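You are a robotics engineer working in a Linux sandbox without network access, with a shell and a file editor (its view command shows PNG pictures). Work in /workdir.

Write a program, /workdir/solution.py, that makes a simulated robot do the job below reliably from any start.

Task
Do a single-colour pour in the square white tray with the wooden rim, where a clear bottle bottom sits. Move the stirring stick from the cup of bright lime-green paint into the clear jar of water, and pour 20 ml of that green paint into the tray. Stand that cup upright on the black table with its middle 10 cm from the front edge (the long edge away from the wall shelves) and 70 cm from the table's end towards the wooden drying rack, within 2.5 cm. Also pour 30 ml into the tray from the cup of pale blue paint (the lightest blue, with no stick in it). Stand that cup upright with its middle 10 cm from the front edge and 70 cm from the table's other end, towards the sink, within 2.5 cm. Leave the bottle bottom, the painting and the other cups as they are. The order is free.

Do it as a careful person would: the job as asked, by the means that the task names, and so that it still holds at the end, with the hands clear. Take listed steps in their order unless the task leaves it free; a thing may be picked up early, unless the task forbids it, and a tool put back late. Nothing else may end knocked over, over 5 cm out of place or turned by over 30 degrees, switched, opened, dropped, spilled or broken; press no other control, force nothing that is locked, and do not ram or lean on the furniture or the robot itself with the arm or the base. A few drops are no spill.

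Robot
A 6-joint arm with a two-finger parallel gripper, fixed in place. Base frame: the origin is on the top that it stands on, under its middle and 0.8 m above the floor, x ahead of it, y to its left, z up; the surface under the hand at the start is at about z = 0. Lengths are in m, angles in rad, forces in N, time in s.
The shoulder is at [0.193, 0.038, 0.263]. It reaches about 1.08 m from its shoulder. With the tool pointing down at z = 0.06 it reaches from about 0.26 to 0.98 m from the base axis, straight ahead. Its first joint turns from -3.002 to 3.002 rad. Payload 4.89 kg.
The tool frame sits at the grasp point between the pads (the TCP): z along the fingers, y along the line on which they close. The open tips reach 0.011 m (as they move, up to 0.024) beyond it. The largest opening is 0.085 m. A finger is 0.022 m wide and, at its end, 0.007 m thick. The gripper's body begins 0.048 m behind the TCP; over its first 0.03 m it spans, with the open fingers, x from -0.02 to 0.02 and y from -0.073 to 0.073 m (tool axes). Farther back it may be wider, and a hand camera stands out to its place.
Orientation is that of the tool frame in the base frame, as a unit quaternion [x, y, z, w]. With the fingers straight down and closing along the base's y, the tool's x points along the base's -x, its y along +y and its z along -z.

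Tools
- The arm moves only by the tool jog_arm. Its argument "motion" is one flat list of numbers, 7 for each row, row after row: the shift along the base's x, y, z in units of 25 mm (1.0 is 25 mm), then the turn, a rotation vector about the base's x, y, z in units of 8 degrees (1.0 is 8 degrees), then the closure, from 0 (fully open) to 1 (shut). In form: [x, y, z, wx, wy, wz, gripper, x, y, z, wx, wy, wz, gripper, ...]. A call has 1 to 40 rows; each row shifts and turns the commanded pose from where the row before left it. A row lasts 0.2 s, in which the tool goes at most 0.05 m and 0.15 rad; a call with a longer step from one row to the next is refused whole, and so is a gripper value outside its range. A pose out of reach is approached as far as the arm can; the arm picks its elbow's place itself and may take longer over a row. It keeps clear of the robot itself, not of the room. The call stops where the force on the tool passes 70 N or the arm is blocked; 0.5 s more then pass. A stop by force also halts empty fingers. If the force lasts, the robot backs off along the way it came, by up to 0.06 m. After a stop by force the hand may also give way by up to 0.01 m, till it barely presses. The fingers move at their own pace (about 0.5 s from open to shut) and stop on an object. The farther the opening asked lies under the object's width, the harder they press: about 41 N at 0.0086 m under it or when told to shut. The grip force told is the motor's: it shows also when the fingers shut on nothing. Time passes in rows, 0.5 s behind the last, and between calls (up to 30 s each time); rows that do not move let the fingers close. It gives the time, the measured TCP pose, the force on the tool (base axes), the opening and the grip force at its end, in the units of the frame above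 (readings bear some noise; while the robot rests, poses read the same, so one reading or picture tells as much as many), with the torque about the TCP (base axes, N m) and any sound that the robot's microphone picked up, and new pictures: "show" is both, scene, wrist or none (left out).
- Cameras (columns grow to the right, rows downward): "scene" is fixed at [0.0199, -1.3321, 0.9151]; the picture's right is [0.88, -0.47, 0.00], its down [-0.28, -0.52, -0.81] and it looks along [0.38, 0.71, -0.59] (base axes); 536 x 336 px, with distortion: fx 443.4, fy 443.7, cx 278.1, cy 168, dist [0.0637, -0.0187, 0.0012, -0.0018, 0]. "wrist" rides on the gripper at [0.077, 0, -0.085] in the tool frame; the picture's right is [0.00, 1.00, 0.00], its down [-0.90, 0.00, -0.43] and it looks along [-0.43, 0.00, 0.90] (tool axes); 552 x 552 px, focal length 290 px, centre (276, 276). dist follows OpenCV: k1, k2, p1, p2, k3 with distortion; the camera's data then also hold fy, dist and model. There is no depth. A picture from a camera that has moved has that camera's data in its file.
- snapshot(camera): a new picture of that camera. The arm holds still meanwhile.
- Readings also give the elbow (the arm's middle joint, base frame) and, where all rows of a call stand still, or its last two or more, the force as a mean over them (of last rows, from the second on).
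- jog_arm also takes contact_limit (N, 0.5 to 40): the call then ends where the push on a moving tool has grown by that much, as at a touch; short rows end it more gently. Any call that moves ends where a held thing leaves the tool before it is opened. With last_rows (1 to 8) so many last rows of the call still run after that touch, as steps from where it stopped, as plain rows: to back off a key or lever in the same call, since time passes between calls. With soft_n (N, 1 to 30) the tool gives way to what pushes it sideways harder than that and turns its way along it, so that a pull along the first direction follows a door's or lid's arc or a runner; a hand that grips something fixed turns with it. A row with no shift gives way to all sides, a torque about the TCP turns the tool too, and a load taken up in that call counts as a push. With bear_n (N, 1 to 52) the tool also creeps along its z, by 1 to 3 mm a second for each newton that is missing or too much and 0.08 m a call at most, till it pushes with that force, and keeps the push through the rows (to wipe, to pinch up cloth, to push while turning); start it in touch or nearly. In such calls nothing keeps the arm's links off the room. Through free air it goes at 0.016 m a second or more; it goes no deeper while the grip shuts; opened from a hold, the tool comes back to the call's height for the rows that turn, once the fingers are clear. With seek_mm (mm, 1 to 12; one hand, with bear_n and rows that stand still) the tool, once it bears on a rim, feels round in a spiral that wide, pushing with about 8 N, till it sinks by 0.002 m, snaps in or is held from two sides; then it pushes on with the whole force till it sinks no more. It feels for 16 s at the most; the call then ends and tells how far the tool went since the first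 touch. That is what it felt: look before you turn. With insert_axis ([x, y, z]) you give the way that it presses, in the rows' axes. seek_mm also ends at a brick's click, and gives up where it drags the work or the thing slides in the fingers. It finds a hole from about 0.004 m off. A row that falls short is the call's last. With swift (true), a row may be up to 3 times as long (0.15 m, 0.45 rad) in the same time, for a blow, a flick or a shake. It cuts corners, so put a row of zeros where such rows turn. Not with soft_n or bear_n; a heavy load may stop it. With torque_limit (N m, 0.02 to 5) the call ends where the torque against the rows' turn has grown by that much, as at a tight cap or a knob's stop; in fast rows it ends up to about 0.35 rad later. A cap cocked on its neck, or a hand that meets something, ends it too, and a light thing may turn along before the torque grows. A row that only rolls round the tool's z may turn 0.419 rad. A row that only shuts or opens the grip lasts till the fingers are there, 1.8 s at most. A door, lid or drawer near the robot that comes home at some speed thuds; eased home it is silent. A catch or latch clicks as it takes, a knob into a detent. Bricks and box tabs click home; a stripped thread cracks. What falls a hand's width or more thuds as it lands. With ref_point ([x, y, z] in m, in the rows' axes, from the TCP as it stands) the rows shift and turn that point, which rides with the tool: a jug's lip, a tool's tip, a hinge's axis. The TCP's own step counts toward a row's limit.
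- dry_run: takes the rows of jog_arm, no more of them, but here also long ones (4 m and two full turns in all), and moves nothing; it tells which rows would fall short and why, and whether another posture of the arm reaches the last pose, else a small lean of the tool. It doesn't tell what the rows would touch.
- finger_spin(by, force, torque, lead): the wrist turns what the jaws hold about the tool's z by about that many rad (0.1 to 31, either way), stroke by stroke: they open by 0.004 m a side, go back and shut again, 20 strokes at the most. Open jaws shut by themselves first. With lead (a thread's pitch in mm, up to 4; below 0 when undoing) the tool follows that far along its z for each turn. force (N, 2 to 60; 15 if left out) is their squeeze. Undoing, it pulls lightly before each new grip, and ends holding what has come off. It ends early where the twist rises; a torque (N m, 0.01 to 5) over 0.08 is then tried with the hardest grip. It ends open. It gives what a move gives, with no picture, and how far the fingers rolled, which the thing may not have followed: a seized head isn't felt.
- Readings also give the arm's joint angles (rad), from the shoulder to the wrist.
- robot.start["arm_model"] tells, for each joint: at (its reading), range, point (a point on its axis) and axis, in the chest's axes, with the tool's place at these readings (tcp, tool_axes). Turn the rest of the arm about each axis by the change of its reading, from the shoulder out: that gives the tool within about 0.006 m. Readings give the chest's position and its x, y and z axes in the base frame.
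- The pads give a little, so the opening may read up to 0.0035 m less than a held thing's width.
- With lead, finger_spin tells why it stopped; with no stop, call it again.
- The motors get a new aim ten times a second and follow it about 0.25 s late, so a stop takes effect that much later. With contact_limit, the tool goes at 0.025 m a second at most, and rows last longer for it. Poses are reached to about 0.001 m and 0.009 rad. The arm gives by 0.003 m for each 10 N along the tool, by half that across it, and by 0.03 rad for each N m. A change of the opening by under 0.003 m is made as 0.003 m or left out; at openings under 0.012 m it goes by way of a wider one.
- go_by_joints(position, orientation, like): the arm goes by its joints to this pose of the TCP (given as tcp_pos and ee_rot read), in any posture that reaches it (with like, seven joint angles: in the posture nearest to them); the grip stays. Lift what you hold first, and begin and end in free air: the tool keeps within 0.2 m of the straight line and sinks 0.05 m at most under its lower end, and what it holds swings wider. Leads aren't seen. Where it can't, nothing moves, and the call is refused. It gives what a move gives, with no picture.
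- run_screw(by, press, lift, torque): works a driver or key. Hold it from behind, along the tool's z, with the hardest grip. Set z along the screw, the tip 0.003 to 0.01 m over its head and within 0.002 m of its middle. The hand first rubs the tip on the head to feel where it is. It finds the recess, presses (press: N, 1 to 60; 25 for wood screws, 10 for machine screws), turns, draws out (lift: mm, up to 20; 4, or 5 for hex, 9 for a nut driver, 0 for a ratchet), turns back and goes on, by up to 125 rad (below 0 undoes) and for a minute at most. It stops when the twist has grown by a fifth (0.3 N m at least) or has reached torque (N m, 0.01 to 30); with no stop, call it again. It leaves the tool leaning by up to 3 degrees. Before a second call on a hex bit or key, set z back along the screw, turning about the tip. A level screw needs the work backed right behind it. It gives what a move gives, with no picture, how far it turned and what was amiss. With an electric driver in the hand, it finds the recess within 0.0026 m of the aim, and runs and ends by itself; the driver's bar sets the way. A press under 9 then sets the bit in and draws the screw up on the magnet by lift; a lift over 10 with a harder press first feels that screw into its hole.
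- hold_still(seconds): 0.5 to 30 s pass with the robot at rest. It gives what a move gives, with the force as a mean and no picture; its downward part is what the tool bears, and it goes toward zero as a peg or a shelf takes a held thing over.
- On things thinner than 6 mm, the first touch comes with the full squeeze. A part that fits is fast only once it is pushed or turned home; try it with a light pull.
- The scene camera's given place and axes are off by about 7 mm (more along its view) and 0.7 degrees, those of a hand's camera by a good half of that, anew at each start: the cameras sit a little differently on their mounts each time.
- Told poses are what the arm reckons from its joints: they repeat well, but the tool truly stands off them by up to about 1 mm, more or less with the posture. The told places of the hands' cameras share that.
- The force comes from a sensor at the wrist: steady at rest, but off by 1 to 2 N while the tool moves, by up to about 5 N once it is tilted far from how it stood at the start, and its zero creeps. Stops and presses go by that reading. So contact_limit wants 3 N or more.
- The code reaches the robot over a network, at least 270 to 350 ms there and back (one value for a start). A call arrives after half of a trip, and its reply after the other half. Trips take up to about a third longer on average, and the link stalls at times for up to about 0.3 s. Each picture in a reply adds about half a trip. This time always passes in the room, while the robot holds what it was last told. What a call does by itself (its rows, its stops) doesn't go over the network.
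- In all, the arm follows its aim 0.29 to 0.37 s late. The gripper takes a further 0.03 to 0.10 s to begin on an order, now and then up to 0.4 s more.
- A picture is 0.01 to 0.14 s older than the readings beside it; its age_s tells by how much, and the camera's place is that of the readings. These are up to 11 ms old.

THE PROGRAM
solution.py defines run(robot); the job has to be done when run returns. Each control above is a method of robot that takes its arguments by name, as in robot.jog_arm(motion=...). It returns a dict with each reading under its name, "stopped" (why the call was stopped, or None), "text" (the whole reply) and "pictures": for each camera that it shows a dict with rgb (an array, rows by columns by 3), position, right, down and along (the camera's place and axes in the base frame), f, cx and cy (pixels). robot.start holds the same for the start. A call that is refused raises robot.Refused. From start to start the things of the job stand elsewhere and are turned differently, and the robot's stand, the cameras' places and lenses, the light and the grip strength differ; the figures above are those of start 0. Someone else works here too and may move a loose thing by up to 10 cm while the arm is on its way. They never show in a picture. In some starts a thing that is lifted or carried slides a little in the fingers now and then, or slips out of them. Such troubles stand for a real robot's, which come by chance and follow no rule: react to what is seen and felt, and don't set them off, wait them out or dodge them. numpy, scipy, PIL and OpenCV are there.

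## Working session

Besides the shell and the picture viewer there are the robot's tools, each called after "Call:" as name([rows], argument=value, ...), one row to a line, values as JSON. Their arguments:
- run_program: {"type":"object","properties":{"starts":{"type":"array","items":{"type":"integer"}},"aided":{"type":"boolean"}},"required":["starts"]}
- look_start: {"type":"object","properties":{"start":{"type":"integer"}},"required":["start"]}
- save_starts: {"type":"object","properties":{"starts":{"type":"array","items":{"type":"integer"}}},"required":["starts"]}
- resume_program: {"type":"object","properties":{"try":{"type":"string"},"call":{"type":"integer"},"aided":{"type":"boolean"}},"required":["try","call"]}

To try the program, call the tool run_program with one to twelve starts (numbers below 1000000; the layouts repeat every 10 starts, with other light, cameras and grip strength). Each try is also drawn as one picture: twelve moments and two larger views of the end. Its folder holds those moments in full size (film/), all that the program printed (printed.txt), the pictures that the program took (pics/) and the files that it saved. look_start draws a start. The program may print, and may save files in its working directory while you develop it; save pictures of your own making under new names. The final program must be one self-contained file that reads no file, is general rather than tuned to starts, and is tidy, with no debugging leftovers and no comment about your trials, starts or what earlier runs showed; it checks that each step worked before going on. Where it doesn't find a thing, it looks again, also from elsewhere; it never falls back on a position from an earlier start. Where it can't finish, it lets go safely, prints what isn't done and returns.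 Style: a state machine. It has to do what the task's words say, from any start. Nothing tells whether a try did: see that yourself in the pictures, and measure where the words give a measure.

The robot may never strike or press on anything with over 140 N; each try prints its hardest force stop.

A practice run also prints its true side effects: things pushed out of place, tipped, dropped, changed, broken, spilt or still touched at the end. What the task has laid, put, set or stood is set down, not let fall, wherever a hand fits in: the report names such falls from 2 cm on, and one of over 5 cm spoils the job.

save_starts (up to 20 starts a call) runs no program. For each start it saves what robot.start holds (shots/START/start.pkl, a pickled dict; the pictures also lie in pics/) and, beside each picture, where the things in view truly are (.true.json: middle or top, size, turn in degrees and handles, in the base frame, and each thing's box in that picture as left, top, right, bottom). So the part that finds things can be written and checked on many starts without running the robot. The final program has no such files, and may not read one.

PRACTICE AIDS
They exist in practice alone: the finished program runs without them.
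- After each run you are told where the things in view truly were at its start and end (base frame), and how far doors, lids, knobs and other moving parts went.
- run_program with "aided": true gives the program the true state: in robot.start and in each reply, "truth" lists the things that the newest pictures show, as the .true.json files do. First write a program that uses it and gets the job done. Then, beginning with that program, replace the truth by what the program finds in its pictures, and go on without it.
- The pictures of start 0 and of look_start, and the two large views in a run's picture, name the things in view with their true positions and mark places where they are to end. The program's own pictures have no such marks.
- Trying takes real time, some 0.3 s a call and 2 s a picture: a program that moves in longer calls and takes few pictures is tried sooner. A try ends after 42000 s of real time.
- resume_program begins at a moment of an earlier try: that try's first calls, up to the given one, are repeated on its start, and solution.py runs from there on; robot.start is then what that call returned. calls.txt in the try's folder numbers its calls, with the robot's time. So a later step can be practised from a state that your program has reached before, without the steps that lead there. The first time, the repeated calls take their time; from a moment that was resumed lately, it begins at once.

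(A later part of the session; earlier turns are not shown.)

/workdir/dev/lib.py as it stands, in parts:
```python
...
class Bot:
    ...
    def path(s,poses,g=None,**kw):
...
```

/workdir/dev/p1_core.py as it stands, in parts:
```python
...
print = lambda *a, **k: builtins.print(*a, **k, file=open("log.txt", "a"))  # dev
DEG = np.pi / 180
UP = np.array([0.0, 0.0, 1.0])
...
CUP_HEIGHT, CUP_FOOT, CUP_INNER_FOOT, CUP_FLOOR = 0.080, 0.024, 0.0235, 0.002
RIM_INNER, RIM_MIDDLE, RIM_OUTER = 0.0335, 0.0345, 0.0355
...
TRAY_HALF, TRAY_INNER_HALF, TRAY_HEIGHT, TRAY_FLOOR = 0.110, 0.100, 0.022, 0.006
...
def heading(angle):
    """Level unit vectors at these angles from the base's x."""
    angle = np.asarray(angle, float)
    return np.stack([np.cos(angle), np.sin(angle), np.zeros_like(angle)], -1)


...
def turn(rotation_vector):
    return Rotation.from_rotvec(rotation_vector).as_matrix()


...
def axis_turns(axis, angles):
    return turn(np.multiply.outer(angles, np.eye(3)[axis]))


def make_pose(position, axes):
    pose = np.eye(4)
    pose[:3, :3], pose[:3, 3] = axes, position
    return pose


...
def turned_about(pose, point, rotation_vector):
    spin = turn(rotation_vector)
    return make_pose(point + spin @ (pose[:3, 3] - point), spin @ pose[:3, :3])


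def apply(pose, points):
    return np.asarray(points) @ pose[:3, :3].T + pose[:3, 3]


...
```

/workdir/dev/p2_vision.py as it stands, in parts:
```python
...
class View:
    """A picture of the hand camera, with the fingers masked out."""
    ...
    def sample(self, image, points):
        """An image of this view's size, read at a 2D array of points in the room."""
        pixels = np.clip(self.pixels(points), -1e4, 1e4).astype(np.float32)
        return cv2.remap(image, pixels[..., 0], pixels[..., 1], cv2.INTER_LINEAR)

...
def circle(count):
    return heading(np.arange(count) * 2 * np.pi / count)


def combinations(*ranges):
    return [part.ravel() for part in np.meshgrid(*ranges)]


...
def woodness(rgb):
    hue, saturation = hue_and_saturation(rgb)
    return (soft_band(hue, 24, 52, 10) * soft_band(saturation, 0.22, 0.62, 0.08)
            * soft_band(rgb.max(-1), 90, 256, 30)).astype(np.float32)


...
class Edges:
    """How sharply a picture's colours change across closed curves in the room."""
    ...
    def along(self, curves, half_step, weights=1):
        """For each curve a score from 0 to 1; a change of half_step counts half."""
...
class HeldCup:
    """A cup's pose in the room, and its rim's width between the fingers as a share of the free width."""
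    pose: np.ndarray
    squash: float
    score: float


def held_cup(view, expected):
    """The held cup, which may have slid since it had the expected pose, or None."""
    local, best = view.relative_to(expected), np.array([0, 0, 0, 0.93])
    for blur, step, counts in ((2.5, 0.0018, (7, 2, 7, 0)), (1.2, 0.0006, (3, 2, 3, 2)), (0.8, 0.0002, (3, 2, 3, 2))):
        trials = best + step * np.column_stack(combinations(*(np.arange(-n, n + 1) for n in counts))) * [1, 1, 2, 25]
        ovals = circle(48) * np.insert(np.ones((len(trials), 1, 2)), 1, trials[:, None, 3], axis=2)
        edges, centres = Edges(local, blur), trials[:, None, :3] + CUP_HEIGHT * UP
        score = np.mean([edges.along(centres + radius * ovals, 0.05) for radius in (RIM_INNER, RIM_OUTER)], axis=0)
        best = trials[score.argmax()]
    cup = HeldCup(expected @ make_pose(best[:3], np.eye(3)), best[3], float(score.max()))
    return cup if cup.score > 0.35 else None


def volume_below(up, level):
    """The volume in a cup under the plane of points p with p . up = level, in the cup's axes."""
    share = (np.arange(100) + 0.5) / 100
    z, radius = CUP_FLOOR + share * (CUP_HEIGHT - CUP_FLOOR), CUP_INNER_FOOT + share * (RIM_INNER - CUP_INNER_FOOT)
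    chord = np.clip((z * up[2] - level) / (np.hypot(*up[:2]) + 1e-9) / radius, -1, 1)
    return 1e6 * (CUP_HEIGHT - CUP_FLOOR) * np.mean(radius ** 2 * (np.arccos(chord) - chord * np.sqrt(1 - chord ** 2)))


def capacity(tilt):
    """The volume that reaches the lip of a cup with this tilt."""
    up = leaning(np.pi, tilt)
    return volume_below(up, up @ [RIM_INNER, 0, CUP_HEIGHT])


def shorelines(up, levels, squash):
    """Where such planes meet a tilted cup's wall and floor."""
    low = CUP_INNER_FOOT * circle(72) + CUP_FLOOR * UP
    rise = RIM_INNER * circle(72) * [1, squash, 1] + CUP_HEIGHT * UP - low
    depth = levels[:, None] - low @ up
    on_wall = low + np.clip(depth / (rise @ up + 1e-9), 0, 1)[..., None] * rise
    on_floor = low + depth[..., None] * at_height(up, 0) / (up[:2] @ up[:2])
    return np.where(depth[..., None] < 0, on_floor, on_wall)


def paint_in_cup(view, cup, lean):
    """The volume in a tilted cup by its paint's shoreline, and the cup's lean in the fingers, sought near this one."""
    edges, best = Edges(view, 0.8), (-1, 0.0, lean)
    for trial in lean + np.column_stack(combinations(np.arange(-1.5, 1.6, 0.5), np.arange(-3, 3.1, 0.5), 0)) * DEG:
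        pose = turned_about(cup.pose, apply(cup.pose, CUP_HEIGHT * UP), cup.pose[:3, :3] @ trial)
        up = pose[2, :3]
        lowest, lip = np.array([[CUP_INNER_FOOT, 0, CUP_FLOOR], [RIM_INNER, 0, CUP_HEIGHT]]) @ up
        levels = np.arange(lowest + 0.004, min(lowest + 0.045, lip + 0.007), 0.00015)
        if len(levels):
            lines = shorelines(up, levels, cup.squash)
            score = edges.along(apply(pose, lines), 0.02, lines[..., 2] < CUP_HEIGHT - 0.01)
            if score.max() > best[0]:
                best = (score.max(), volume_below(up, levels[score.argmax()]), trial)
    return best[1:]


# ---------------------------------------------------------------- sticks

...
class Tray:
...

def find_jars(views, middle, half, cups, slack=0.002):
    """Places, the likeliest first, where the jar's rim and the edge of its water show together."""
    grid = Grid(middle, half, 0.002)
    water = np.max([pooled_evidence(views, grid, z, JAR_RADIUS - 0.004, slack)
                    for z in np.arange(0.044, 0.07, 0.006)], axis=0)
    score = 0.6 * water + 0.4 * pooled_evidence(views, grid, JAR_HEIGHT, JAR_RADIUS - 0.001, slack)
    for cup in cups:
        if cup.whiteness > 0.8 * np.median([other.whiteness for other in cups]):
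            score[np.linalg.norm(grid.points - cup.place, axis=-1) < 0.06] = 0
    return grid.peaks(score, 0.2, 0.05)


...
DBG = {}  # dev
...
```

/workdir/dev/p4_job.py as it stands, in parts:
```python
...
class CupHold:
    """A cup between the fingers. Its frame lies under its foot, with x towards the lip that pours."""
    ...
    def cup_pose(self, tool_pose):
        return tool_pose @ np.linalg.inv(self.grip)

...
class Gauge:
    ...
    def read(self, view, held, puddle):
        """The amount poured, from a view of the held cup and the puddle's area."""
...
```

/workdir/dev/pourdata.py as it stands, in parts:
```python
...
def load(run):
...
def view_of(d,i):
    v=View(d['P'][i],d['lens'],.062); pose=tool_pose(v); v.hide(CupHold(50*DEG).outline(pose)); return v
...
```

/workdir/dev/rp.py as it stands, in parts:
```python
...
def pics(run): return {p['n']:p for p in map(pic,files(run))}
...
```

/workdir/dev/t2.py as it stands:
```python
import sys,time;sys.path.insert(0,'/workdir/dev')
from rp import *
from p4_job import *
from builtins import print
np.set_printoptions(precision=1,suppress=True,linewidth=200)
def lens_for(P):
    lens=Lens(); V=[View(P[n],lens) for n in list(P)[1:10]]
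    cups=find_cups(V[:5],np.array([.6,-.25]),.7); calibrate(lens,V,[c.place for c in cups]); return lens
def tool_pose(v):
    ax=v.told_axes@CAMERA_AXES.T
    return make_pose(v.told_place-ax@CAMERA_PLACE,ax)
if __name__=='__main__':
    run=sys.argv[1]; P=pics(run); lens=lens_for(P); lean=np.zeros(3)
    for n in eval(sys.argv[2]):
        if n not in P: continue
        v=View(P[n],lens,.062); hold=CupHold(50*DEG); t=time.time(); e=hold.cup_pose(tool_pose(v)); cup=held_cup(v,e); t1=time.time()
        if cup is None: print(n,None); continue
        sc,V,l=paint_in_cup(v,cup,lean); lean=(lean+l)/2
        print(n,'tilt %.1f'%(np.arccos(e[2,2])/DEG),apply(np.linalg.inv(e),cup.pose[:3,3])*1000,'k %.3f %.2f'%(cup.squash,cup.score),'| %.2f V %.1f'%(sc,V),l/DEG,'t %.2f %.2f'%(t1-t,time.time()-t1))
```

```bash
cd /workdir; cat > dev/t_lev2.py <<'E'
import sys;sys.path.insert(0,'/workdir/dev')
from pourdata import *
from multiprocessing import Pool
def fit(view,cup):
    edges=Edges(view,.8); out=[]
    # cup lean from the uncovered arc of the floor
    tr=np.column_stack(combinations(np.arange(-3,3.1,.25),np.arange(-6,6.1,.25),0))*DEG
    ring=CUP_INNER_FOOT*circle(72)+CUP_FLOOR*UP
    poses=[turned_about(cup.pose,apply(cup.pose,CUP_HEIGHT*UP),cup.pose[:3,:3]@t) for t in tr]
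    sc=edges.along(np.array([apply(p,ring) for p in poses]),.02,(ring[:,0]<-.012)*1.)
    arc=(tr[sc.argmax()]/DEG,sc.max())
    res={}
    for roll in np.arange(-1.5,1.1,.75):
      for pitch in np.arange(-3,4.1,.5):
        pose=turned_about(cup.pose,apply(cup.pose,CUP_HEIGHT*UP),cup.pose[:3,:3]@np.array([roll,pitch,0])*DEG)
        for slope in np.arange(-6,3.1,1):
            up=turn([0,-slope*DEG,0])@pose[2,:3]
            lowest,lip=np.array([[CUP_INNER_FOOT,0,CUP_FLOOR],[RIM_INNER,0,CUP_HEIGHT]])@up
            levels=np.arange(lowest+.012,min(lowest+.045,lip+.007),.0002)
            if not len(levels): continue
            lines=shorelines(up,levels,cup.squash)
            s=edges.along(apply(pose,lines),.02,lines[...,2]<CUP_HEIGHT-.01)
            res[roll,pitch,slope]=(s.max(),volume_below(up,levels[s.argmax()]))
    return arc,res
def one(a):
    run,i=a; d=D[run]
    v=View(d['P'][i],d['lens'],.062); e=CupHold(50*DEG).cup_pose(tool_pose(v)); cup=held_cup(v,e)
    arc,res=fit(v,cup); k=max(res,key=lambda k:res[k][0])
    return dict(run=run,i=i,tilt=d['tilt'][i],old=d['level'][i],area=d['area'][i],arc=arc,res=res,best=k,off=apply(np.linalg.inv(e),cup.pose[:3,3])*1000,squash=cup.squash)
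if __name__=='__main__':
    D={r:load(r)[1] for r in sys.argv[1:]}
    jobs=[(r,i) for r in D for i in range(min(len(D[r]['P']),48))]
    with Pool(2) as p: R=p.map(one,jobs)
    pickle.dump(R,open('/tmp/lev2.pkl','wb'))
    for r in R:
        k=r['best']; print(r['run'],r['i'],'t %.1f a %.0f old %.1f'%(r['tilt'],r['area'],r['old']),'| V %.1f sc %.2f'%r['res'][k][::-1],np.array(k),'arc',r['arc'][0][:2],'%.2f'%r['arc'][1],r['off'],'%.3f'%r['squash'])
E
OMP_NUM_THREADS=1 timeout 570 python dev/t_lev2.py 021_start7 021_start15
```

```text
021_start7 0 t 45.0 a 0 old 52.0 | V 51.7 sc 0.75 [0.  1.5 0. ] arc [-0.8  1.5] 0.73 [-0.   0.   2.4] 0.970
021_start7 1 t 48.2 a 0 old 51.5 | V 50.0 sc 0.73 [ 0. -2.  1.] arc [0.  2.5] 0.76 [-1.   0.   4.8] 0.960
021_start7 2 t 51.0 a 0 old 53.3 | V 49.6 sc 0.71 [0. 2. 1.] arc [0.  2.2] 0.80 [-1.   0.   4.8] 0.960
021_start7 3 t 54.0 a 0 old 52.1 | V 48.1 sc 0.68 [-0.8 -1.5  3. ] arc [0. 2.] 0.82 [-1.  -0.   4.4] 0.965
021_start7 4 t 55.2 a 0 old 51.9 | V 49.2 sc 0.70 [0.  1.5 1. ] arc [-0.2  2. ] 0.83 [-1.  -0.   4.4] 0.965
021_start7 5 t 56.5 a 0 old 50.3 | V 48.0 sc 0.67 [-0.8  2.   1. ] arc [-0.2  2. ] 0.83 [-1.   0.2  4.4] 0.965
021_start7 6 t 57.6 a 0 old 50.6 | V 48.3 sc 0.65 [-0.8 -2.5  3. ] arc [-0.2  2. ] 0.83 [-1.   0.2  4.4] 0.965
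021_start7 7 t 58.8 a 0 old 53.5 | V 49.1 sc 0.65 [0.  1.5 1. ] arc [0. 2.] 0.83 [-1.   0.   4.4] 0.960
021_start7 8 t 60.0 a 0 old 49.2 | V 49.0 sc 0.66 [0. 2. 1.] arc [-0.2  1.8] 0.83 [-1.   0.2  4.4] 0.960
021_start7 9 t 61.1 a 0 old 50.0 | V 51.2 sc 0.67 [0. 0. 0.] arc [-0.2  1.8] 0.83 [-0.6  0.2  6. ] 0.940
021_start7 10 t 62.2 a 0 old 47.6 | V 51.2 sc 0.67 [ 0.   2.5 -1. ] arc [0.  3.2] 0.83 [0.4 0.  2.4] 0.970
021_start7 11 t 63.8 a 0 old 45.9 | V 47.4 sc 0.66 [0.  2.5 0. ] arc [-0.2  1.8] 0.84 [-1.  -0.   4.4] 0.960
021_start7 12 t 65.0 a 4 old 51.2 | V 47.6 sc 0.66 [0.  2.5 0. ] arc [0.  1.8] 0.84 [-0.6 -0.   6. ] 0.935
021_start7 13 t 65.5 a 10 old 48.6 | V 48.8 sc 0.68 [ 0.  -0.5  0. ] arc [-0.2  1.8] 0.83 [-0.6  0.2  6. ] 0.940
021_start7 14 t 65.9 a 18 old 48.4 | V 45.5 sc 0.66 [0.  1.5 1. ] arc [0.  1.8] 0.83 [-0.4  0.   5.6] 0.940
021_start7 15 t 66.6 a 26 old 43.9 | V 48.2 sc 0.69 [ 0.  -0.5 -1. ] arc [-0.2  3.2] 0.83 [ 0.4 -0.   2.4] 0.970
021_start7 16 t 66.6 a 30 old 43.3 | V 46.2 sc 0.69 [ 0.   0.5 -1. ] arc [-0.2  2.8] 0.83 [0.4 0.  2.4] 0.970
021_start7 17 t 67.3 a 32 old 41.2 | V 44.5 sc 0.70 [ 0.  -0.5  0. ] arc [0. 2.] 0.84 [-0.4 -0.2  5.6] 0.940
021_start7 18 t 68.0 a 39 old 43.5 | V 43.5 sc 0.67 [ 0.  -0.5  0. ] arc [-0.2  2.8] 0.84 [0.4 0.  2.4] 0.970
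021_start7 19 t 68.6 a 44 old 37.8 | V 40.6 sc 0.68 [ 0.  0. -1.] arc [-0.2  2.8] 0.84 [0.4 0.  2.4] 0.970
021_start7 20 t 68.6 a 47 old 37.5 | V 38.0 sc 0.71 [ 0.  1. -1.] arc [-0.2  2.8] 0.84 [ 0.4 -0.   2.8] 0.965
021_start7 21 t 69.1 a 48 old 36.1 | V 38.4 sc 0.71 [ 0.  0. -1.] arc [-0.2  2.8] 0.83 [ 0.4 -0.   2.4] 0.970
021_start7 22 t 69.5 a 53 old 32.8 | V 37.0 sc 0.68 [ 0.  0. -1.] arc [-0.2  2.8] 0.83 [0.4 0.  2.4] 0.970
021_start7 23 t 69.5 a 54 old 31.1 | V 37.5 sc 0.69 [ 0.  -0.5 -1. ] arc [-0.2  3. ] 0.83 [ 0.6 -0.   2.4] 0.970
021_start7 24 t 70.2 a 54 old 32.7 | V 35.9 sc 0.70 [ 0.  -0.5 -1. ] arc [-0.2  2.8] 0.84 [ 0.4 -0.   2.4] 0.970
021_start7 25 t 70.9 a 53 old 31.4 | V 31.4 sc 0.71 [-0.8  1.   0. ] arc [-0.2  2.8] 0.84 [0.4 0.  2.4] 0.970
021_start7 26 t 71.7 a 53 old 26.0 | V 26.9 sc 0.70 [-1.5  2.5 -1. ] arc [-0.2  2.8] 0.83 [ 0.4 -0.   2.4] 0.970
021_start7 27 t 71.7 a 53 old 23.4 | V 28.7 sc 0.70 [-0.8  1.  -1. ] arc [0. 3.] 0.83 [0.4 0.  2.4] 0.970
021_start7 28 t 72.3 a 53 old 21.8 | V 27.2 sc 0.70 [-0.8  1.  -1. ] arc [-0.2  2.8] 0.83 [ 0.4 -0.   2.4] 0.970
021_start7 29 t 60.0 a 53 old 29.1 | V 26.8 sc 0.66 [-0.8 -1.   2. ] arc [-0.2  3. ] 0.82 [0.4 0.  2.4] 0.970
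021_start7 30 t 58.0 a 53 old 30.5 | V 29.8 sc 0.63 [0.8 0.  1. ] arc [0.8 3.2] 0.81 [ 0.2 -1.   1.2] 0.960
021_start7 31 t 56.1 a 53 old 29.1 | V 28.3 sc 0.64 [0.  1.5 1. ] arc [-0.2  3.2] 0.81 [0.4 0.  2.4] 0.970
021_start7 32 t 54.2 a 52 old 31.1 | V 28.0 sc 0.67 [0. 2. 2.] arc [-0.2  3. ] 0.81 [-0.   0.   2.4] 0.970
021_start7 33 t 72.7 a 51 old 21.6 | V 24.4 sc 0.68 [-0.8  2.  -1. ] arc [-0.2  3. ] 0.83 [0.6 0.  2.4] 0.970
021_start7 34 t 60.7 a 51 old 27.0 | V 26.1 sc 0.64 [0.  1.5 1. ] arc [0.  2.8] 0.83 [-0.  -0.2  2.4] 0.970
021_start7 35 t 58.5 a 52 old 28.2 | V 27.5 sc 0.63 [0.8 1.  1. ] arc [0.5 3.2] 0.82 [ 0.4 -1.   1.6] 0.955
021_start7 36 t 56.7 a 51 old 30.1 | V 27.0 sc 0.64 [ 0.8 -2.   1. ] arc [0.5 3.2] 0.81 [ 0.4 -1.   1.6] 0.955
021_start7 37 t 54.6 a 51 old 28.5 | V 26.8 sc 0.67 [0. 3. 2.] arc [-0.2  2.8] 0.81 [ 0.  -0.   2.4] 0.970
021_start7 38 t 73.1 a 51 old 23.8 | V 26.1 sc 0.68 [ 0.  0. -1.] arc [0. 3.] 0.83 [0.4 0.  2.4] 0.970
021_start7 39 t 61.5 a 51 old 26.2 | V 24.6 sc 0.63 [0. 1. 1.] arc [0.  2.8] 0.82 [ 0.  -0.2  2.4] 0.970
021_start7 40 t 59.4 a 51 old 25.7 | V 25.0 sc 0.64 [0. 1. 1.] arc [-0.2  3. ] 0.82 [ 0.4 -0.   2.4] 0.970
021_start7 41 t 57.3 a 51 old 26.9 | V 25.2 sc 0.66 [0. 1. 2.] arc [-0.2  2.8] 0.81 [ 0. -0.  2.] 0.970
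021_start7 42 t 55.2 a 51 old 29.1 | V 25.6 sc 0.66 [0.  1.5 2. ] arc [-0.2  3. ] 0.81 [ 0. -0.  2.] 0.970
021_start7 43 t 73.6 a 51 old 24.0 | V 24.1 sc 0.71 [ 0.  -1.5  0. ] arc [0.2 0.2] 0.83 [0.8 0.  4.8] 0.955
021_start7 44 t 73.8 a 51 old 23.2 | V 23.9 sc 0.70 [ 0.  -1.5 -1. ] arc [0.  0.2] 0.83 [0.8 0.  4.8] 0.960
021_start7 45 t 74.3 a 51 old 20.7 | V 23.7 sc 0.70 [-0.8 -1.  -1. ] arc [0.  0.5] 0.83 [ 1.2 -0.   3.6] 0.970
021_start7 46 t 62.6 a 51 old 26.2 | V 25.1 sc 0.64 [ 0.8 -1.   0. ] arc [0.2 0.5] 0.83 [ 1.  -0.2  4.8] 0.955
021_start7 47 t 60.7 a 51 old 25.3 | V 25.2 sc 0.63 [ 0.8 -1.   0. ] arc [0.2 0.8] 0.81 [ 1.  -0.2  4.8] 0.955
021_start15 0 t 44.8 a 0 old 52.0 | V 51.0 sc 0.76 [-0.8  0.5  1. ] arc [-1.   2.2] 0.72 [ 0.4 -0.  -1.6] 0.950
021_start15 1 t 47.9 a 0 old 52.5 | V 50.0 sc 0.73 [0. 3. 1.] arc [-1.2  2.2] 0.77 [ 0.4 -0.  -1.6] 0.950
021_start15 2 t 50.9 a 0 old 54.1 | V 51.2 sc 0.72 [-0.8  1.5  1. ] arc [-1.5  2. ] 0.79 [ 0.2  0.2 -2. ] 0.955
021_start15 3 t 54.0 a 0 old 53.8 | V 49.7 sc 0.68 [-0.8  2.5  1. ] arc [-1.  2.] 0.82 [ 0.2  0.2 -2. ] 0.955
021_start15 4 t 55.3 a 0 old 53.6 | V 52.0 sc 0.67 [ 0. -2.  1.] arc [-1.   1.5] 0.82 [-0.   0.2 -0.4] 0.935
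021_start15 5 t 56.3 a 0 old 51.0 | V 51.0 sc 0.68 [-0.8  1.   0. ] arc [-1.   1.8] 0.81 [ 0.2  0.2 -0.4] 0.935
021_start15 6 t 57.9 a 0 old 50.5 | V 50.9 sc 0.66 [-0.8  0.5  0. ] arc [-1.   1.5] 0.82 [ 0.2  0.2 -0.4] 0.935
021_start15 7 t 58.9 a 0 old 50.3 | V 50.0 sc 0.67 [-0.8  1.5  0. ] arc [-1.2  1. ] 0.82 [ 0.2  0.2 -0.4] 0.935
021_start15 8 t 59.8 a 0 old 49.0 | V 48.6 sc 0.66 [-1.5  2.5  0. ] arc [-1.2  0.8] 0.83 [-0.2  0.4 -0.8] 0.950
021_start15 9 t 61.4 a 0 old 49.4 | V 51.8 sc 0.65 [ 0.  -1.5  1. ] arc [-1.   1.2] 0.82 [ 0.4  0.  -1.6] 0.950
021_start15 10 t 62.4 a 0 old 49.1 | V 51.2 sc 0.63 [ 0. -1.  1.] arc [-0.8  1.5] 0.82 [ 0.2  0.  -0.4] 0.935
021_start15 11 t 63.4 a 0 old 49.2 | V 49.6 sc 0.65 [0. 2. 0.] arc [-1.  1.] 0.83 [ 0.2 -0.  -0.4] 0.935
021_start15 12 t 64.9 a 1 old 47.0 | V 46.6 sc 0.68 [-0.8  2.5  0. ] arc [-1.2  0.8] 0.83 [0.  0.4 0. ] 0.940
021_start15 13 t 65.9 a 4 old 46.2 | V 49.8 sc 0.65 [-0.8  1.  -1. ] arc [-1.   1.2] 0.83 [ 0.6  0.2 -1.2] 0.950
021_start15 14 t 65.9 a 10 old 46.0 | V 45.4 sc 0.66 [-0.8  2.5  0. ] arc [-1.2  1.5] 0.82 [ 0.6  0.2 -1.2] 0.950
021_start15 15 t 66.5 a 15 old 47.1 | V 46.9 sc 0.66 [-0.8 -0.5  0. ] arc [-1.2  0.8] 0.82 [0.  0.4 0.4] 0.935
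021_start15 16 t 67.2 a 22 old 48.0 | V 42.6 sc 0.64 [-0.8  1.5  1. ] arc [-0.8  1.5] 0.82 [ 0.4  0.  -1.6] 0.950
021_start15 17 t 67.6 a 25 old 43.1 | V 39.0 sc 0.66 [-0.8  3.   1. ] arc [-1.   1.2] 0.83 [ 0.6  0.  -1.2] 0.945
021_start15 18 t 67.6 a 34 old 41.3 | V 42.1 sc 0.67 [0. 0. 0.] arc [-1.   1.2] 0.83 [ 0.4  0.  -1.6] 0.950
021_start15 19 t 68.2 a 38 old 42.8 | V 37.8 sc 0.68 [-1.5  1.5  1. ] arc [-1.2  0.8] 0.83 [-0.   0.4 -0. ] 0.940
021_start15 20 t 68.6 a 44 old 38.2 | V 37.6 sc 0.68 [-0.8  2.   1. ] arc [-0.8  1.2] 0.83 [ 0.4  0.  -1.6] 0.950
021_start15 21 t 68.6 a 44 old 37.4 | V 38.1 sc 0.68 [-0.8  0.   0. ] arc [-1.   0.8] 0.82 [-0.   0.4  0.4] 0.935
021_start15 22 t 69.3 a 44 old 39.4 | V 35.2 sc 0.68 [-0.8  2.   1. ] arc [-1.  1.] 0.83 [ 0.4 -0.  -1.6] 0.950
021_start15 23 t 69.9 a 46 old 34.3 | V 35.2 sc 0.67 [-0.8  1.   0. ] arc [-1.   1.2] 0.83 [ 0.6 -0.  -1.2] 0.945
021_start15 24 t 69.9 a 46 old 35.0 | V 35.6 sc 0.67 [-0.8  0.5  0. ] arc [-1.  1.] 0.82 [ 0.6  0.  -1.2] 0.945
021_start15 25 t 70.4 a 46 old 34.9 | V 35.3 sc 0.69 [-0.8 -0.5  0. ] arc [-1.  1.] 0.83 [ 0.4 -0.  -1.6] 0.950
021_start15 26 t 71.0 a 44 old 31.0 | V 33.5 sc 0.68 [-0.8  0.5  0. ] arc [-0.8  1.2] 0.82 [ 0.6  0.  -1.6] 0.950
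021_start15 27 t 71.0 a 44 old 32.1 | V 31.6 sc 0.67 [0. 1. 0.] arc [-0.8  1.2] 0.82 [ 0.6  0.  -1.2] 0.945
021_start15 28 t 71.5 a 46 old 31.5 | V 30.8 sc 0.68 [-0.8  0.5  0. ] arc [-0.8  1.2] 0.83 [ 0.6  0.  -1.6] 0.950
021_start15 29 t 72.0 a 44 old 29.5 | V 29.3 sc 0.71 [-0.8  0.   0. ] arc [-1.2  0.5] 0.82 [0.  0.4 0.4] 0.935
021_start15 30 t 72.5 a 44 old 28.9 | V 29.0 sc 0.69 [0. 0. 0.] arc [-1.  1.] 0.83 [ 0.6  0.  -1.2] 0.945
021_start15 31 t 73.0 a 44 old 26.8 | V 28.2 sc 0.70 [-1.5 -1.  -1. ] arc [-1.2  0.5] 0.83 [-0.   0.4  0.4] 0.935
021_start15 32 t 73.6 a 42 old 24.5 | V 24.3 sc 0.71 [-0.8  1.   0. ] arc [-1.2  0.5] 0.82 [-0.   0.4  0.4] 0.935
021_start15 33 t 74.3 a 42 old 24.8 | V 24.3 sc 0.69 [-1.5 -1.   0. ] arc [-1.2  0.5] 0.82 [0.  0.4 0.4] 0.935
021_start15 34 t 74.8 a 42 old 22.1 | V 22.3 sc 0.69 [-0.8 -0.5 -1. ] arc [-1.2  0.5] 0.82 [-0.   0.4  0.4] 0.935
021_start15 35 t 62.9 a 42 old 22.7 | V 21.1 sc 0.64 [-0.8 -1.5  3. ] arc [-1.2  1. ] 0.81 [-0.2  0.4 -1.2] 0.955
021_start15 36 t 60.6 a 42 old 24.9 | V 22.3 sc 0.63 [-0.8 -0.5  2. ] arc [-1.   1.5] 0.81 [ 0.4  0.2 -2. ] 0.955
021_start15 37 t 58.9 a 42 old 26.8 | V 21.8 sc 0.65 [-1.5  1.5  3. ] arc [-1.2  1. ] 0.81 [-0.2  0.4 -1.2] 0.955
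021_start15 38 t 56.7 a 42 old 25.8 | V 22.6 sc 0.67 [-0.8  1.5  3. ] arc [ 0.  -0.2] 0.81 [-0.2  0.4 -1.2] 0.955
```

```bash
cd /workdir; cat > dev/t_lev3.py <<'E'
import sys;sys.path.insert(0,'/workdir/dev')
from pourdata import *
from multiprocessing import Pool
def fit(view,cup,R,zf=CUP_FLOOR):
    edges=Edges(view,.8)
    tr=np.column_stack(combinations(np.arange(-3,3.1,.25),np.arange(-6,6.1,.25),0))*DEG
    ring=R*circle(72)+zf*UP
    lip=CUP_HEIGHT*UP
    rings=np.einsum('nij,mj->nmi',turn(tr),ring-lip)+lip
    sc=edges.along(apply(cup.pose,rings),.02,(ring[:,0]<-.012)*1.)
    lean=tr[sc.argmax()]
    pose=turned_about(cup.pose,apply(cup.pose,lip),cup.pose[:3,:3]@lean)
    best=(0,0,0)
    for sl in np.column_stack(combinations(0,np.arange(-5,5.1,.5),0))*DEG:
        up=turn(-sl)@pose[2,:3]
        up=turn(sl*0)@up
        lowest,lp=np.array([[CUP_INNER_FOOT,0,CUP_FLOOR],[RIM_INNER,0,CUP_HEIGHT]])@up
        levels=np.arange(lowest+.004,min(lowest+.045,lp+.007),.00015)
        if not len(levels): continue
        lines=shorelines(up,levels,cup.squash)
        s=edges.along(apply(pose,lines),.02,lines[...,2]<CUP_HEIGHT-.01)
        if s.max()>best[0]: best=(s.max(),volume_below(up,levels[s.argmax()]),sl[1]/DEG)
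    return (*best,*lean[:2]/DEG,sc.max())
def one(a):
    run,i=a; d=D[run]
    v=View(d['P'][i],d['lens'],.062); e=CupHold(50*DEG).cup_pose(tool_pose(v)); cup=held_cup(v,e)
    return dict(run=run,i=i,tilt=d['tilt'][i],old=d['level'][i],area=d['area'][i],f=[fit(v,cup,R) for R in RS])
RS=(.0225,.0235,.0245)
if __name__=='__main__':
    D={r:load(r)[1] for r in sys.argv[1:]}
    jobs=[(r,i) for r in D for i in range(min(len(D[r]['P']),64))]
    with Pool(2) as p: R=p.map(one,jobs)
    pickle.dump(R,open('/tmp/lev3.pkl','wb'))
    for run in D:
        rs=[r for r in R if r['run']==run]
        print(run); print('tilt ',' '.join('%4.0f'%r['tilt'] for r in rs)); print('old  ',' '.join('%4.1f'%r['old'] for r in rs))
        for k,rad in enumerate(RS):
            print('%.1f '%(rad*1000),' '.join('%4.1f'%r['f'][k][1] for r in rs),'| sc %.3f arc %.3f lean %.1f slope %.1f'%tuple(np.mean([np.array(r['f'][k])[[0,5,4,2]] for r in rs],0)))
E
OMP_NUM_THREADS=1 timeout 570 python dev/t_lev3.py 021_start1 021_start7 021_start15
```

```text
021_start1
tilt    45   48   51   54   55   56   58   59   60   61   63   64   65   66   67   67   67   67   68   68   69   70   70   71   71   71   72   72   73   73   73   61   59   57   56   74   62   60   58   56
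old   50.9 51.9 53.0 51.9 52.1 52.1 49.8 52.5 53.2 50.7 48.9 50.7 48.4 52.1 45.1 47.2 42.9 45.8 43.3 40.3 40.1 36.3 36.3 35.2 31.0 31.6 32.1 30.5 29.0 25.2 25.2 26.9 28.9 29.3 27.1 24.0 25.7 26.6 26.8 25.6
22.5  47.3 49.3 50.1 48.5 48.8 48.5 49.2 49.2 48.9 48.0 47.6 48.4 46.9 46.6 44.4 43.9 43.1 39.9 40.1 41.1 39.3 35.6 34.4 34.8 31.7 31.2 32.3 30.6 29.2 26.5 25.4 24.0 26.2 26.9 26.7 24.5 25.6 24.8 24.3 24.9 | sc 0.688 arc 0.820 lean 1.0 slope 0.7
23.5  50.6 49.8 50.5 49.3 50.1 50.2 50.4 50.1 48.9 50.3 49.3 49.3 48.4 47.8 45.9 44.9 43.8 42.1 42.2 40.3 38.5 36.3 35.7 34.2 33.0 32.4 31.7 30.0 29.2 25.4 24.3 24.4 26.6 27.3 26.5 24.5 22.6 25.6 24.4 25.3 | sc 0.688 arc 0.817 lean 0.4 slope 0.6
24.5  51.5 53.2 50.4 50.2 50.1 50.4 51.5 50.7 51.1 50.8 50.0 50.7 50.5 49.4 47.0 46.4 44.8 43.0 42.5 41.8 39.3 37.6 36.9 35.4 33.6 33.6 32.3 30.7 29.8 26.5 25.4 26.3 27.3 24.9 24.7 25.1 23.0 26.2 25.3 25.7 | sc 0.684 arc 0.817 lean -0.4 slope 0.4
021_start7
tilt    45   48   51   54   55   57   58   59   60   61   62   64   65   65   66   67   67   67   68   69   69   69   70   69   70   71   72   72   72   60   58   56   54   73   61   58   57   55   73   61   59   57   55   74   74   74   63   61   58   56   75   63   61   59   57   76   64   62   60   58
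old   52.0 51.5 53.3 52.1 51.9 50.3 50.6 53.5 49.2 50.0 47.6 45.9 51.2 48.6 48.4 43.9 43.3 41.2 43.5 37.8 37.5 36.1 32.8 31.1 32.7 31.4 26.0 23.4 21.8 29.1 30.5 29.1 31.1 21.6 27.0 28.2 30.1 28.5 23.8 26.2 25.7 26.9 29.1 24.0 23.2 20.7 26.2 25.3 25.6 26.3 19.2 25.6 25.3 26.2 26.4 21.3 25.7 24.1 25.1 25.1
22.5  51.1 50.0 49.2 47.6 48.1 48.1 47.5 46.7 48.1 47.5 49.3 48.0 47.5 44.7 43.2 41.7 41.1 39.2 37.2 35.8 35.2 33.3 31.5 31.5 30.2 29.2 25.9 24.9 24.2 28.9 28.2 30.0 27.8 21.5 28.1 27.3 27.4 25.9 20.8 26.3 24.3 24.8 25.3 21.8 21.2 21.6 26.6 26.1 24.9 25.0 21.2 26.1 23.3 24.5 24.3 20.0 24.1 25.3 24.2 24.3 | sc 0.646 arc 0.820 lean 2.5 slope 0.4
23.5  51.3 46.8 49.2 48.8 49.2 49.3 48.6 48.7 49.2 48.9 49.8 48.9 47.5 46.2 44.6 43.0 42.6 40.6 38.4 37.0 37.0 35.1 32.7 32.1 30.8 29.1 27.5 25.9 25.8 29.1 31.1 29.3 27.0 23.9 25.1 29.7 29.0 26.7 21.8 23.3 26.4 23.7 24.1 22.3 22.2 22.1 27.4 26.3 24.5 24.7 21.6 26.7 26.4 23.3 24.3 20.9 25.6 22.1 23.1 23.5 | sc 0.653 arc 0.822 lean 2.0 slope 0.3
24.5  52.6 57.6 50.5 50.2 50.0 49.0 49.5 49.3 51.1 49.9 51.5 50.0 49.7 47.7 46.0 44.5 43.3 42.1 39.8 37.8 37.2 35.9 33.9 33.4 32.0 30.2 29.2 27.6 26.3 29.3 31.5 29.8 28.0 24.9 25.6 27.1 29.7 27.5 23.2 23.8 24.1 24.6 25.0 23.3 23.2 23.1 24.7 24.3 24.9 25.1 22.6 24.0 23.1 24.2 24.6 21.8 23.9 23.0 23.8 23.8 | sc 0.658 arc 0.822 lean 1.1 slope 0.2
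021_start15
tilt    45   48   51   54   55   56   58   59   60   61   62   63   65   66   66   67   67   68   68   68   69   69   69   70   70   70   71   71   72   72   72   73   74   74   75   63   61   59   57
old   52.0 52.5 54.1 53.8 53.6 51.0 50.5 50.3 49.0 49.4 49.1 49.2 47.0 46.2 46.0 47.1 48.0 43.1 41.3 42.8 38.2 37.4 39.4 34.3 35.0 34.9 31.0 32.1 31.5 29.5 28.9 26.8 24.5 24.8 22.1 22.7 24.9 26.8 25.8
22.5  54.4 50.5 49.6 49.2 49.2 48.7 49.1 49.7 49.1 47.6 48.4 47.4 47.6 45.9 45.9 43.6 41.8 39.3 39.4 38.3 37.6 34.8 35.5 33.6 33.5 32.9 31.0 32.1 29.9 27.1 28.8 25.7 23.4 20.8 19.8 21.0 24.1 21.7 22.0 | sc 0.653 arc 0.816 lean 2.0 slope 0.8
23.5  47.0 50.5 50.6 50.5 49.3 49.8 49.8 51.0 50.5 50.2 50.0 50.9 49.4 49.5 48.1 45.2 42.6 41.9 41.3 38.6 38.8 36.7 36.3 35.4 35.4 33.6 32.7 31.6 30.4 28.8 28.7 26.7 25.4 23.1 21.1 21.8 21.4 22.7 27.0 | sc 0.659 arc 0.818 lean 1.1 slope 0.4
24.5  59.2 57.7 52.2 51.3 50.1 51.1 51.5 51.7 51.1 52.4 50.7 52.0 50.4 49.6 49.2 46.6 44.1 43.3 42.7 40.5 39.2 38.2 37.5 35.6 36.1 33.7 33.3 33.4 31.0 29.9 29.8 27.3 25.4 23.1 22.1 20.8 22.2 24.9 24.9 | sc 0.655 arc 0.818 lean 0.2 slope 0.1
```

```bash
cd /workdir
python - <<'E'
import re
p='dev/p2_vision.py'; t=open(p).read()
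a=t.index('def capacity(tilt):'); b=t.index('def shorelines')
t=t[:a]+t[b:]
a=t.index('def paint_in_cup'); b=t.index('# ---------------------------------------------------------------- sticks')
t=t[:a]+'''def pose_by_floor(edges, cup):
    """A tilted cup's pose, with its lean in the fingers taken from the bare arc of its floor."""
    leans = np.column_stack(combinations(np.arange(-3, 3.1, 0.25), np.arange(-6, 6.1, 0.25), 0)) * DEG
    mouth, floor = CUP_HEIGHT * UP, CUP_FOOT * circle(72) + CUP_FLOOR * UP
    floors = mouth + np.einsum("nij,mj->nmi", turn(leans), floor - mouth)
    lean = leans[edges.along(apply(cup.pose, floors), 0.02, floor[:, 0] < -CUP_FOOT / 2).argmax()]
    return turned_about(cup.pose, apply(cup.pose, mouth), cup.pose[:3, :3] @ lean)


def paint_in_cup(view, cup):
    """The volume of thin paint in a tilted cup, by its shoreline."""
    edges, best = Edges(view, 0.8), (-1, 0.0)
    pose = pose_by_floor(edges, cup)
    for up in axis_turns(1, np.arange(-5, 5.1, 0.5) * DEG) @ pose[2, :3]:
        lowest, lip = np.array([[CUP_INNER_FOOT, 0, CUP_FLOOR], [RIM_INNER, 0, CUP_HEIGHT]]) @ up
        levels = np.arange(lowest + 0.004, min(lowest + 0.045, lip + 0.007), 0.00015)
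        if len(levels):
            lines = shorelines(up, levels, cup.squash)
            score = edges.along(apply(pose, lines), 0.02, lines[..., 2] < CUP_HEIGHT - 0.01)
            best = max(best, (score.max(), volume_below(up, levels[score.argmax()])))
    return best[1]


def film_on_floor(view, cup):
    """How much lighter the high part of a tilted cup's floor shows than the wall above it."""
    spokes, steps = heading(np.pi + np.linspace(-0.4, 0.4, 7)), np.linspace(0, 1, 4)[:, None, None]
    floor = (0.015 + 0.005 * steps) * spokes + CUP_FLOOR * UP
    wall = 0.03 * spokes + (0.04 + 0.02 * steps) * UP
    on_floor, on_wall = (np.median(view.sample(view.brightness, apply(cup.pose, part))) for part in (floor, wall))
    return on_floor - on_wall


'''+t[b:]
t=t.replace('''    """A cup's pose in the room, and its rim's width between the fingers as a share of the free width."""
    pose: np.ndarray
    squash: float
    score: float
''','''    """A cup's pose in the room, and its rim's width between the fingers as a share of the free width."""
    pose: np.ndarray
    squash: float
''').replace('''    cup = HeldCup(expected @ make_pose(best[:3], np.eye(3)), best[3], float(score.max()))
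    return cup if cup.score > 0.35 else None
''','''    DBG.update(rim=score.max())  # dev
    return HeldCup(expected @ make_pose(best[:3], np.eye(3)), best[3]) if score.max() > 0.35 else None
''')
open(p,'w').write(t)
E
cat > dev/t_film.py <<'E'
import sys;sys.path.insert(0,'/workdir/dev')
from pourdata import *
from multiprocessing import Pool
def one(run):
    out=[]
    try: D=load(run)
    except Exception as e: return [run+' '+repr(e)]
    for d in D:
        r=[];L=[];thin=np.nanmedian(d['level'][:12])>48
        for i in range(len(d['P'])):
            if d['area'][i]>3 and not thin or i>45: break
            v=View(d['P'][i],d['lens'],.062); e=CupHold(50*DEG).cup_pose(tool_pose(v)); cup=held_cup(v,e)
            if d['area'][i]<3: r.append(film_on_floor(v,cup) if cup else np.nan)
            if thin: t=time.time(); L.append(paint_in_cup(v,cup)); t=time.time()-t
        out.append('%s %d: '%(run,d['k'])+' '.join('%d'%(x*100) for x in r)+('\n    '+' '.join('%.1f'%x for x in L)+' t %.2f'%t if thin else ''))
    return out
if __name__=='__main__':
    runs=[os.path.basename(f) for p in sys.argv[1:] for f in sorted(glob.glob(f'/workdir/runs/{p}*'))]
    with Pool(2) as p:
        for o in p.map(one,runs):
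            for l in o: print(l)
E
OMP_NUM_THREADS=1 timeout 570 python dev/t_film.py 021_start 020_start7 020_start9 020_start1
```

```text
021_start1 0: 8 -6 -4 50 52 54 53 54 60 58 58 57 55 58 58 57 55 54 3
021_start1 1: 2 -5 -22 -33 -36 -41 -38 -32 -26 -32 -38 -44 -37
    50.8 52.4 50.3 49.6 50.4 50.5 50.0 50.5 50.3 50.6 49.9 49.6 49.7 48.6 46.6 46.3 45.2 42.3 42.4 41.0 39.2 36.9 36.3 34.8 33.0 33.0 32.3 30.6 29.2 25.9 25.4 25.5 27.3 26.0 24.4 24.5 24.2 25.4 23.8 25.1 t 0.08
021_start14 0: -2 -7 -10 57 55 57 57 57 56 60 58 56 53 57 57 55 55 52 -8 -3 -7 -2 -1 -7 -5
021_start14 1: 7 -12 -12 31 52 53 51 52 53 57 57 58 58 60 59 64 61 61 57 -34 -36
021_start15 0: 2 -5 -1 56 57 57 57 56 57 57 56 55 55 53 41 35 37 33 28 -5 -7 -6 -3
021_start15 1: 5 -8 -10 -30 -37 -42 -33 -33 -31 -34 -34 -37 -30
    59.7 56.3 51.2 51.1 50.9 50.3 50.6 51.2 50.9 50.4 49.9 51.1 50.3 49.6 48.1 45.9 43.3 42.0 41.0 39.8 38.5 37.5 36.9 36.0 35.4 33.1 33.3 32.7 31.5 29.3 29.3 26.8 24.9 23.1 22.1 22.1 21.9 24.3 27.6 t 0.08
021_start2 0: 5 -10 -10 56 56 55 55 56 56 57 57 57 53 53 56 55 56 55 57 55 57 57 57 52 24 26
021_start2 1: 5 -7 -14 49 52 53 53 52 53 55 53 55 53 58 60 59 59 59 13
021_start3 0: 4 -10 -12 59 59 58 57 57 53 55 54 53 52 52 54 54 55 57 56 57 55 56 53 48
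021_start3 1: 7 -10 -21 31 51 50 51 51 54 52 55 55 55 58 60 60 61 60 60
021_start4 0: -5 -7 -4 0 -1 -1 58 58 58 58 58 57 56 56 56 55 57 57 58 55 55
021_start4 1: 11 0 -12 -8 34 -2 37 22 43 55 55 54 55 55 57 58
021_start5 0: 5 -8 -6 57 56 57 55 55 57 57 58 55 57 53 53 55 55 54 53 43 54
021_start5 1: 7 -2 1 -5 -7 -11 51 51 51 53 53 56 58 58 59 57 42
021_start6 0: 3 -4 -7 59 57 58 55 56 55 58 57 56 54 54 44 52 55 52 54 50
021_start6 1: 7 -5 -14 -11 43 46 47 47 48 57 57 59 58 60 62 64 65 69 66 66
021_start7 0: 6 -8 -5 12 55 55 55 54 57 57 55 58 55 52 55 56 56 54 2
021_start7 1: 9 -2 -19 -25 -47 -38 -35 -31 -32 -32 -15 -36
    51.9 47.4 49.9 49.7 49.5 48.8 49.0 49.0 50.2 49.7 50.6 49.1 49.7 46.9 45.3 43.8 43.2 41.3 39.7 37.1 36.5 35.2 33.3 32.7 31.4 29.7 28.1 27.0 26.3 29.8 31.1 29.8 27.0 24.4 25.4 30.1 29.9 27.0 23.3 23.6 27.0 23.8 24.6 22.8 22.7 22.6 t 0.05
021_start8 0: 2 -8 -6 -5 39 50 50 50 61 59 59 59 59 58 58 57 58 56 15 15
021_start8 1: 6 -5 -13 50 51 50 51 52 54 54 54 55 56 57 59 60 59 59 38
020_start7 0: 3 -14 -8 43 56 55 54 55 54 53 55 58 56 56 53 53 53 50 16 -5 -1 -2 -5
020_start7 1: 11 -2 -20 -26 -39 -37 -40 -29 -27 -29 -34 -32 -29 -26
    43.4 52.2 49.4 50.2 49.8 49.3 49.1 50.2 49.4 49.7 49.4 50.2 50.3 50.1 46.2 43.2 41.9 40.8 39.2 37.9 36.9 34.0 32.3 31.2 29.9 28.7 27.8 25.6 23.9 24.4 25.1 25.5 25.1 22.7 22.7 23.4 24.0 23.8 21.1 21.3 21.2 23.8 24.0 t 0.08
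020_start9 0: 27 15 0 -1 6 7 14 24 45 47 47 46 46 47 46 47 47 46 44
020_start9 1: 2 -10 -19 -28 7 7 6 6 8 57 58 57 57 57 65 64 64 61 59 58
020_start1 0: 10 -8 -6 24 48 50 51 49 61 60 60 59 59 58 59 60 58 56 4
020_start1 1: 7 -4 -21 -25 -42 -41 -41 -32 -26 -41 -37 -41 -33
    57.5 50.6 50.8 50.0 50.3 51.2 50.0 50.5 50.0 50.5 50.0 50.0 49.6 49.0 47.1 45.7 43.6 41.2 40.6 38.9 37.7 36.4 34.6 34.0 33.1 31.3 30.1 28.5 26.0 24.0 23.5 23.7 25.0 24.1 24.9 22.3 21.6 24.7 21.5 24.3 t 0.08
020_start11 0: 7 -8 -5 13 36 39 42 41 59 60 60 58 57 54 58 58 57 56 53
020_start11 1: 6 -10 -8 -10 -2 -2 -4 -6 58 58 59 59 62 63 63 66 64 66
020_start12 0: 8 -6 -4 33 62 60 59 60 60 59 61 60 60 60 58 60 58 58 59
020_start12 1: 4 -4 -15 52 52 51 51 50 52 58 58 58 59 61 64 63 67 66 66 64
020_start13 0: 5 -8 -6 -2 56 57 58 56 57 58 59 56 57 57 55 56 56 57 53
020_start13 1: 8 -7 -9 34 53 53 53 52 50 57 60 59 62 61 65 66 67 66 63
```

```bash
cd /workdir; for r in 019_start4 021_start2; do echo == $r; grep -n -B3 -A8 "pick_stick:" runs/$r/log.txt | cut -c1-220; grep -n -i -B3 -A2 "left\|stop" runs/$r/calls.txt | head -20 | cut -c1-250; done; grep -h ": " runs/0{19,20,21,22}_start*/log.txt | sort | uniq -c | cut -c1-200
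```

```text
== 019_start4
5-[58] pick_stick
6-  green Cup(place=array([ 0.52799926, -0.11148912,  0.        ]), hue=103.34432983398438, saturation=0.9885835647583008, whiteness=244.02197265625, stick=Stick(top=array([ 0.55132708, -0.14882143,  0.10457474]), down=a
7-  cup again [-0.1 -0.4  0. ]
8:pick_stick: a move ended early: stopped in row 8: the held thing left the tool; the commanded pose is now the measured one
9-[83] recover
10-[88] choose_chore
11-[88] pick_stick
12-  green Cup(place=array([ 0.52991595, -0.11428639,  0.        ]), hue=103.06272888183594, saturation=0.9920380115509033, whiteness=235.5126953125, stick=Stick(top=array([ 0.55320488, -0.15155647,  0.10071707]), down=a
13-  cup again [-0.2 -0.3  0. ]
14-  stick gap 0.002 20.5
15-[112] put_stick
16-  held stick 0.002 [0.7382 0.002  0.001  0.114 ]
== 021_start2
5-[57] pick_stick
6-  green Cup(place=array([ 0.56353804, -0.07600718,  0.        ]), hue=102.30464172363281, saturation=0.9871425628662109, whiteness=246.11181640625, stick=Stick(top=array([ 0.58543596, -0.1139355 ,  0.09967748]), down=a
7-  cup again [ 0.2 -1.   0. ]
8:pick_stick: a move ended early: stopped in row 6: the held thing left the tool; the commanded pose is now the measured one
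9-[81] recover
10-[86] choose_chore
11-[86] pick_stick
12-  green Cup(place=array([ 0.5645095 , -0.07746643,  0.        ]), hue=102.12716674804688, saturation=0.9895285964012146, whiteness=244.268310546875, stick=Stick(top=array([ 0.58507041, -0.11613587,  0.09967748]), down
13-  cup again [ 0.1 -1.1  0. ]
14-  stick gap 0.0019 28.4
15-[111] put_stick
16-  held stick 0.0019 [ 0.7895  0.004  -0.001   0.1139]
      1 pick_stick: a move ended early: stopped in row 6: the held thing left the tool; the commanded pose is now the measured one
      1 pick_stick: a move ended early: stopped in row 8: the held thing left the tool; the commanded pose is now the measured one
     12 stand_cup: there is no way to carry the cup
```

```bash
cd /workdir; python - <<'E'
p='dev/p2_vision.py'; t=open(p).read()
t=t.replace('''def find_jars(''','''def rim_share(view, tray):
    """How much of the place where the tray's rim should show is wood."""
    spokes = circle(120)
    square = (TRAY_HALF - 0.005) * spokes / np.abs(spokes).max(1, keepdims=True)
    rim = apply(tray.frame, square + TRAY_HEIGHT * UP)[None]
    shown = view.sample(view.open, rim)
    return np.sum(shown * view.sample(cv2.dilate(woodness(view.rgb), np.ones((5, 5))), rim)) / (shown.sum() + 1)


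def find_jars(''')
open(p,'w').write(t)
E
cat > dev/t_rim.py <<'E'
import sys;sys.path.insert(0,'/workdir/dev')
from pourdata import *
from multiprocessing import Pool
def one(run):
    out=[]
    D=load(run); P=pics(run)
    for d in D:
        n0=max(n for n in P if n<d['ns'][0]); d['P'].append(P[n0]); s=''
        for i in (-1,0,5,12,len(d['P'])-6):
            v=view_of(d,i); tr=d['tray']
            sh=[rim_share(v,Tray(tr.place+r*heading(tr.yaw+a),tr.yaw)) for r in (.025,.05) for a in np.arange(8)*np.pi/4]
            s+=' | %.2f (%.2f)'%(rim_share(v,tr),max(sh))
        out.append('%s %d'%(run,d['k'])+s)
    return out
if __name__=='__main__':
    runs=[os.path.basename(f) for p in sys.argv[1:] for f in sorted(glob.glob(f'/workdir/runs/{p}*'))]
    with Pool(2) as p:
        for o in p.map(one,runs):
            for l in o: print(l)
E
OMP_NUM_THREADS=1 timeout 570 python dev/t_rim.py 021_start 020_start9 020_start13
```

```text
021_start1 0 | 0.00 (0.00) | 0.99 (0.52) | 0.99 (0.50) | 0.99 (0.58) | 0.99 (0.71)
021_start1 1 | 0.92 (0.65) | 0.97 (0.67) | 0.97 (0.93) | 0.99 (0.89) | 0.99 (0.96)
021_start14 0 | 0.00 (0.00) | 0.99 (0.52) | 0.99 (0.51) | 0.99 (0.58) | 0.99 (0.72)
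021_start14 1 | 0.62 (0.75) | 0.99 (0.59) | 0.99 (0.78) | 0.99 (0.92) | 0.99 (0.85)
021_start15 0 | 0.00 (0.00) | 0.98 (0.53) | 0.99 (0.51) | 0.99 (0.58) | 0.99 (0.73)
021_start15 1 | 0.91 (0.58) | 0.98 (0.69) | 0.97 (0.93) | 0.99 (0.93) | 0.98 (0.96)
021_start2 0 | 0.00 (0.00) | 0.99 (0.52) | 0.99 (0.51) | 0.99 (0.56) | 0.99 (0.73)
021_start2 1 | 0.92 (0.63) | 0.99 (0.67) | 0.99 (0.91) | 0.99 (0.91) | 0.99 (0.95)
021_start3 0 | 0.00 (0.00) | 0.98 (0.54) | 0.99 (0.49) | 0.99 (0.55) | 0.99 (0.73)
021_start3 1 | 0.92 (0.67) | 0.99 (0.66) | 0.99 (0.91) | 0.99 (0.92) | 0.99 (0.89)
021_start4 0 | 0.00 (0.00) | 0.99 (0.47) | 0.97 (0.49) | 0.99 (0.57) | 0.98 (0.71)
021_start4 1 | 0.00 (0.03) | 0.98 (0.55) | 0.99 (0.68) | 0.99 (0.81) | 0.99 (0.85)
021_start5 0 | 0.00 (0.00) | 0.99 (0.48) | 0.99 (0.49) | 0.99 (0.51) | 0.99 (0.71)
021_start5 1 | 0.92 (0.68) | 0.97 (0.61) | 0.97 (0.88) | 0.98 (0.89) | 0.98 (0.89)
021_start6 0 | 0.00 (0.00) | 0.99 (0.49) | 0.98 (0.49) | 0.99 (0.56) | 0.99 (0.72)
021_start6 1 | 0.92 (0.65) | 0.99 (0.65) | 0.99 (0.92) | 0.99 (0.92) | 0.99 (0.87)
021_start7 0 | 0.00 (0.00) | 0.99 (0.48) | 0.99 (0.49) | 0.99 (0.54) | 0.99 (0.72)
021_start7 1 | 0.93 (0.70) | 0.98 (0.63) | 0.98 (0.92) | 0.97 (0.92) | 0.99 (0.91)
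021_start8 0 | 0.00 (0.00) | 0.98 (0.47) | 0.97 (0.49) | 0.99 (0.57) | 0.98 (0.71)
021_start8 1 | 0.93 (0.68) | 0.98 (0.61) | 0.99 (0.87) | 0.99 (0.93) | 0.99 (0.89)
020_start9 0 | 0.00 (0.05) | 0.98 (0.59) | 0.98 (0.53) | 0.98 (0.57) | 0.99 (0.75)
020_start9 1 | 0.00 (0.00) | 0.99 (0.57) | 0.99 (0.55) | 0.99 (0.60) | 0.99 (0.72)
020_start13 0 | 0.00 (0.00) | 0.99 (0.51) | 0.99 (0.50) | 0.99 (0.58) | 0.99 (0.72)
020_start13 1 | 0.93 (0.67) | 0.98 (0.66) | 0.98 (0.94) | 0.99 (0.91) | 0.99 (0.93)
```

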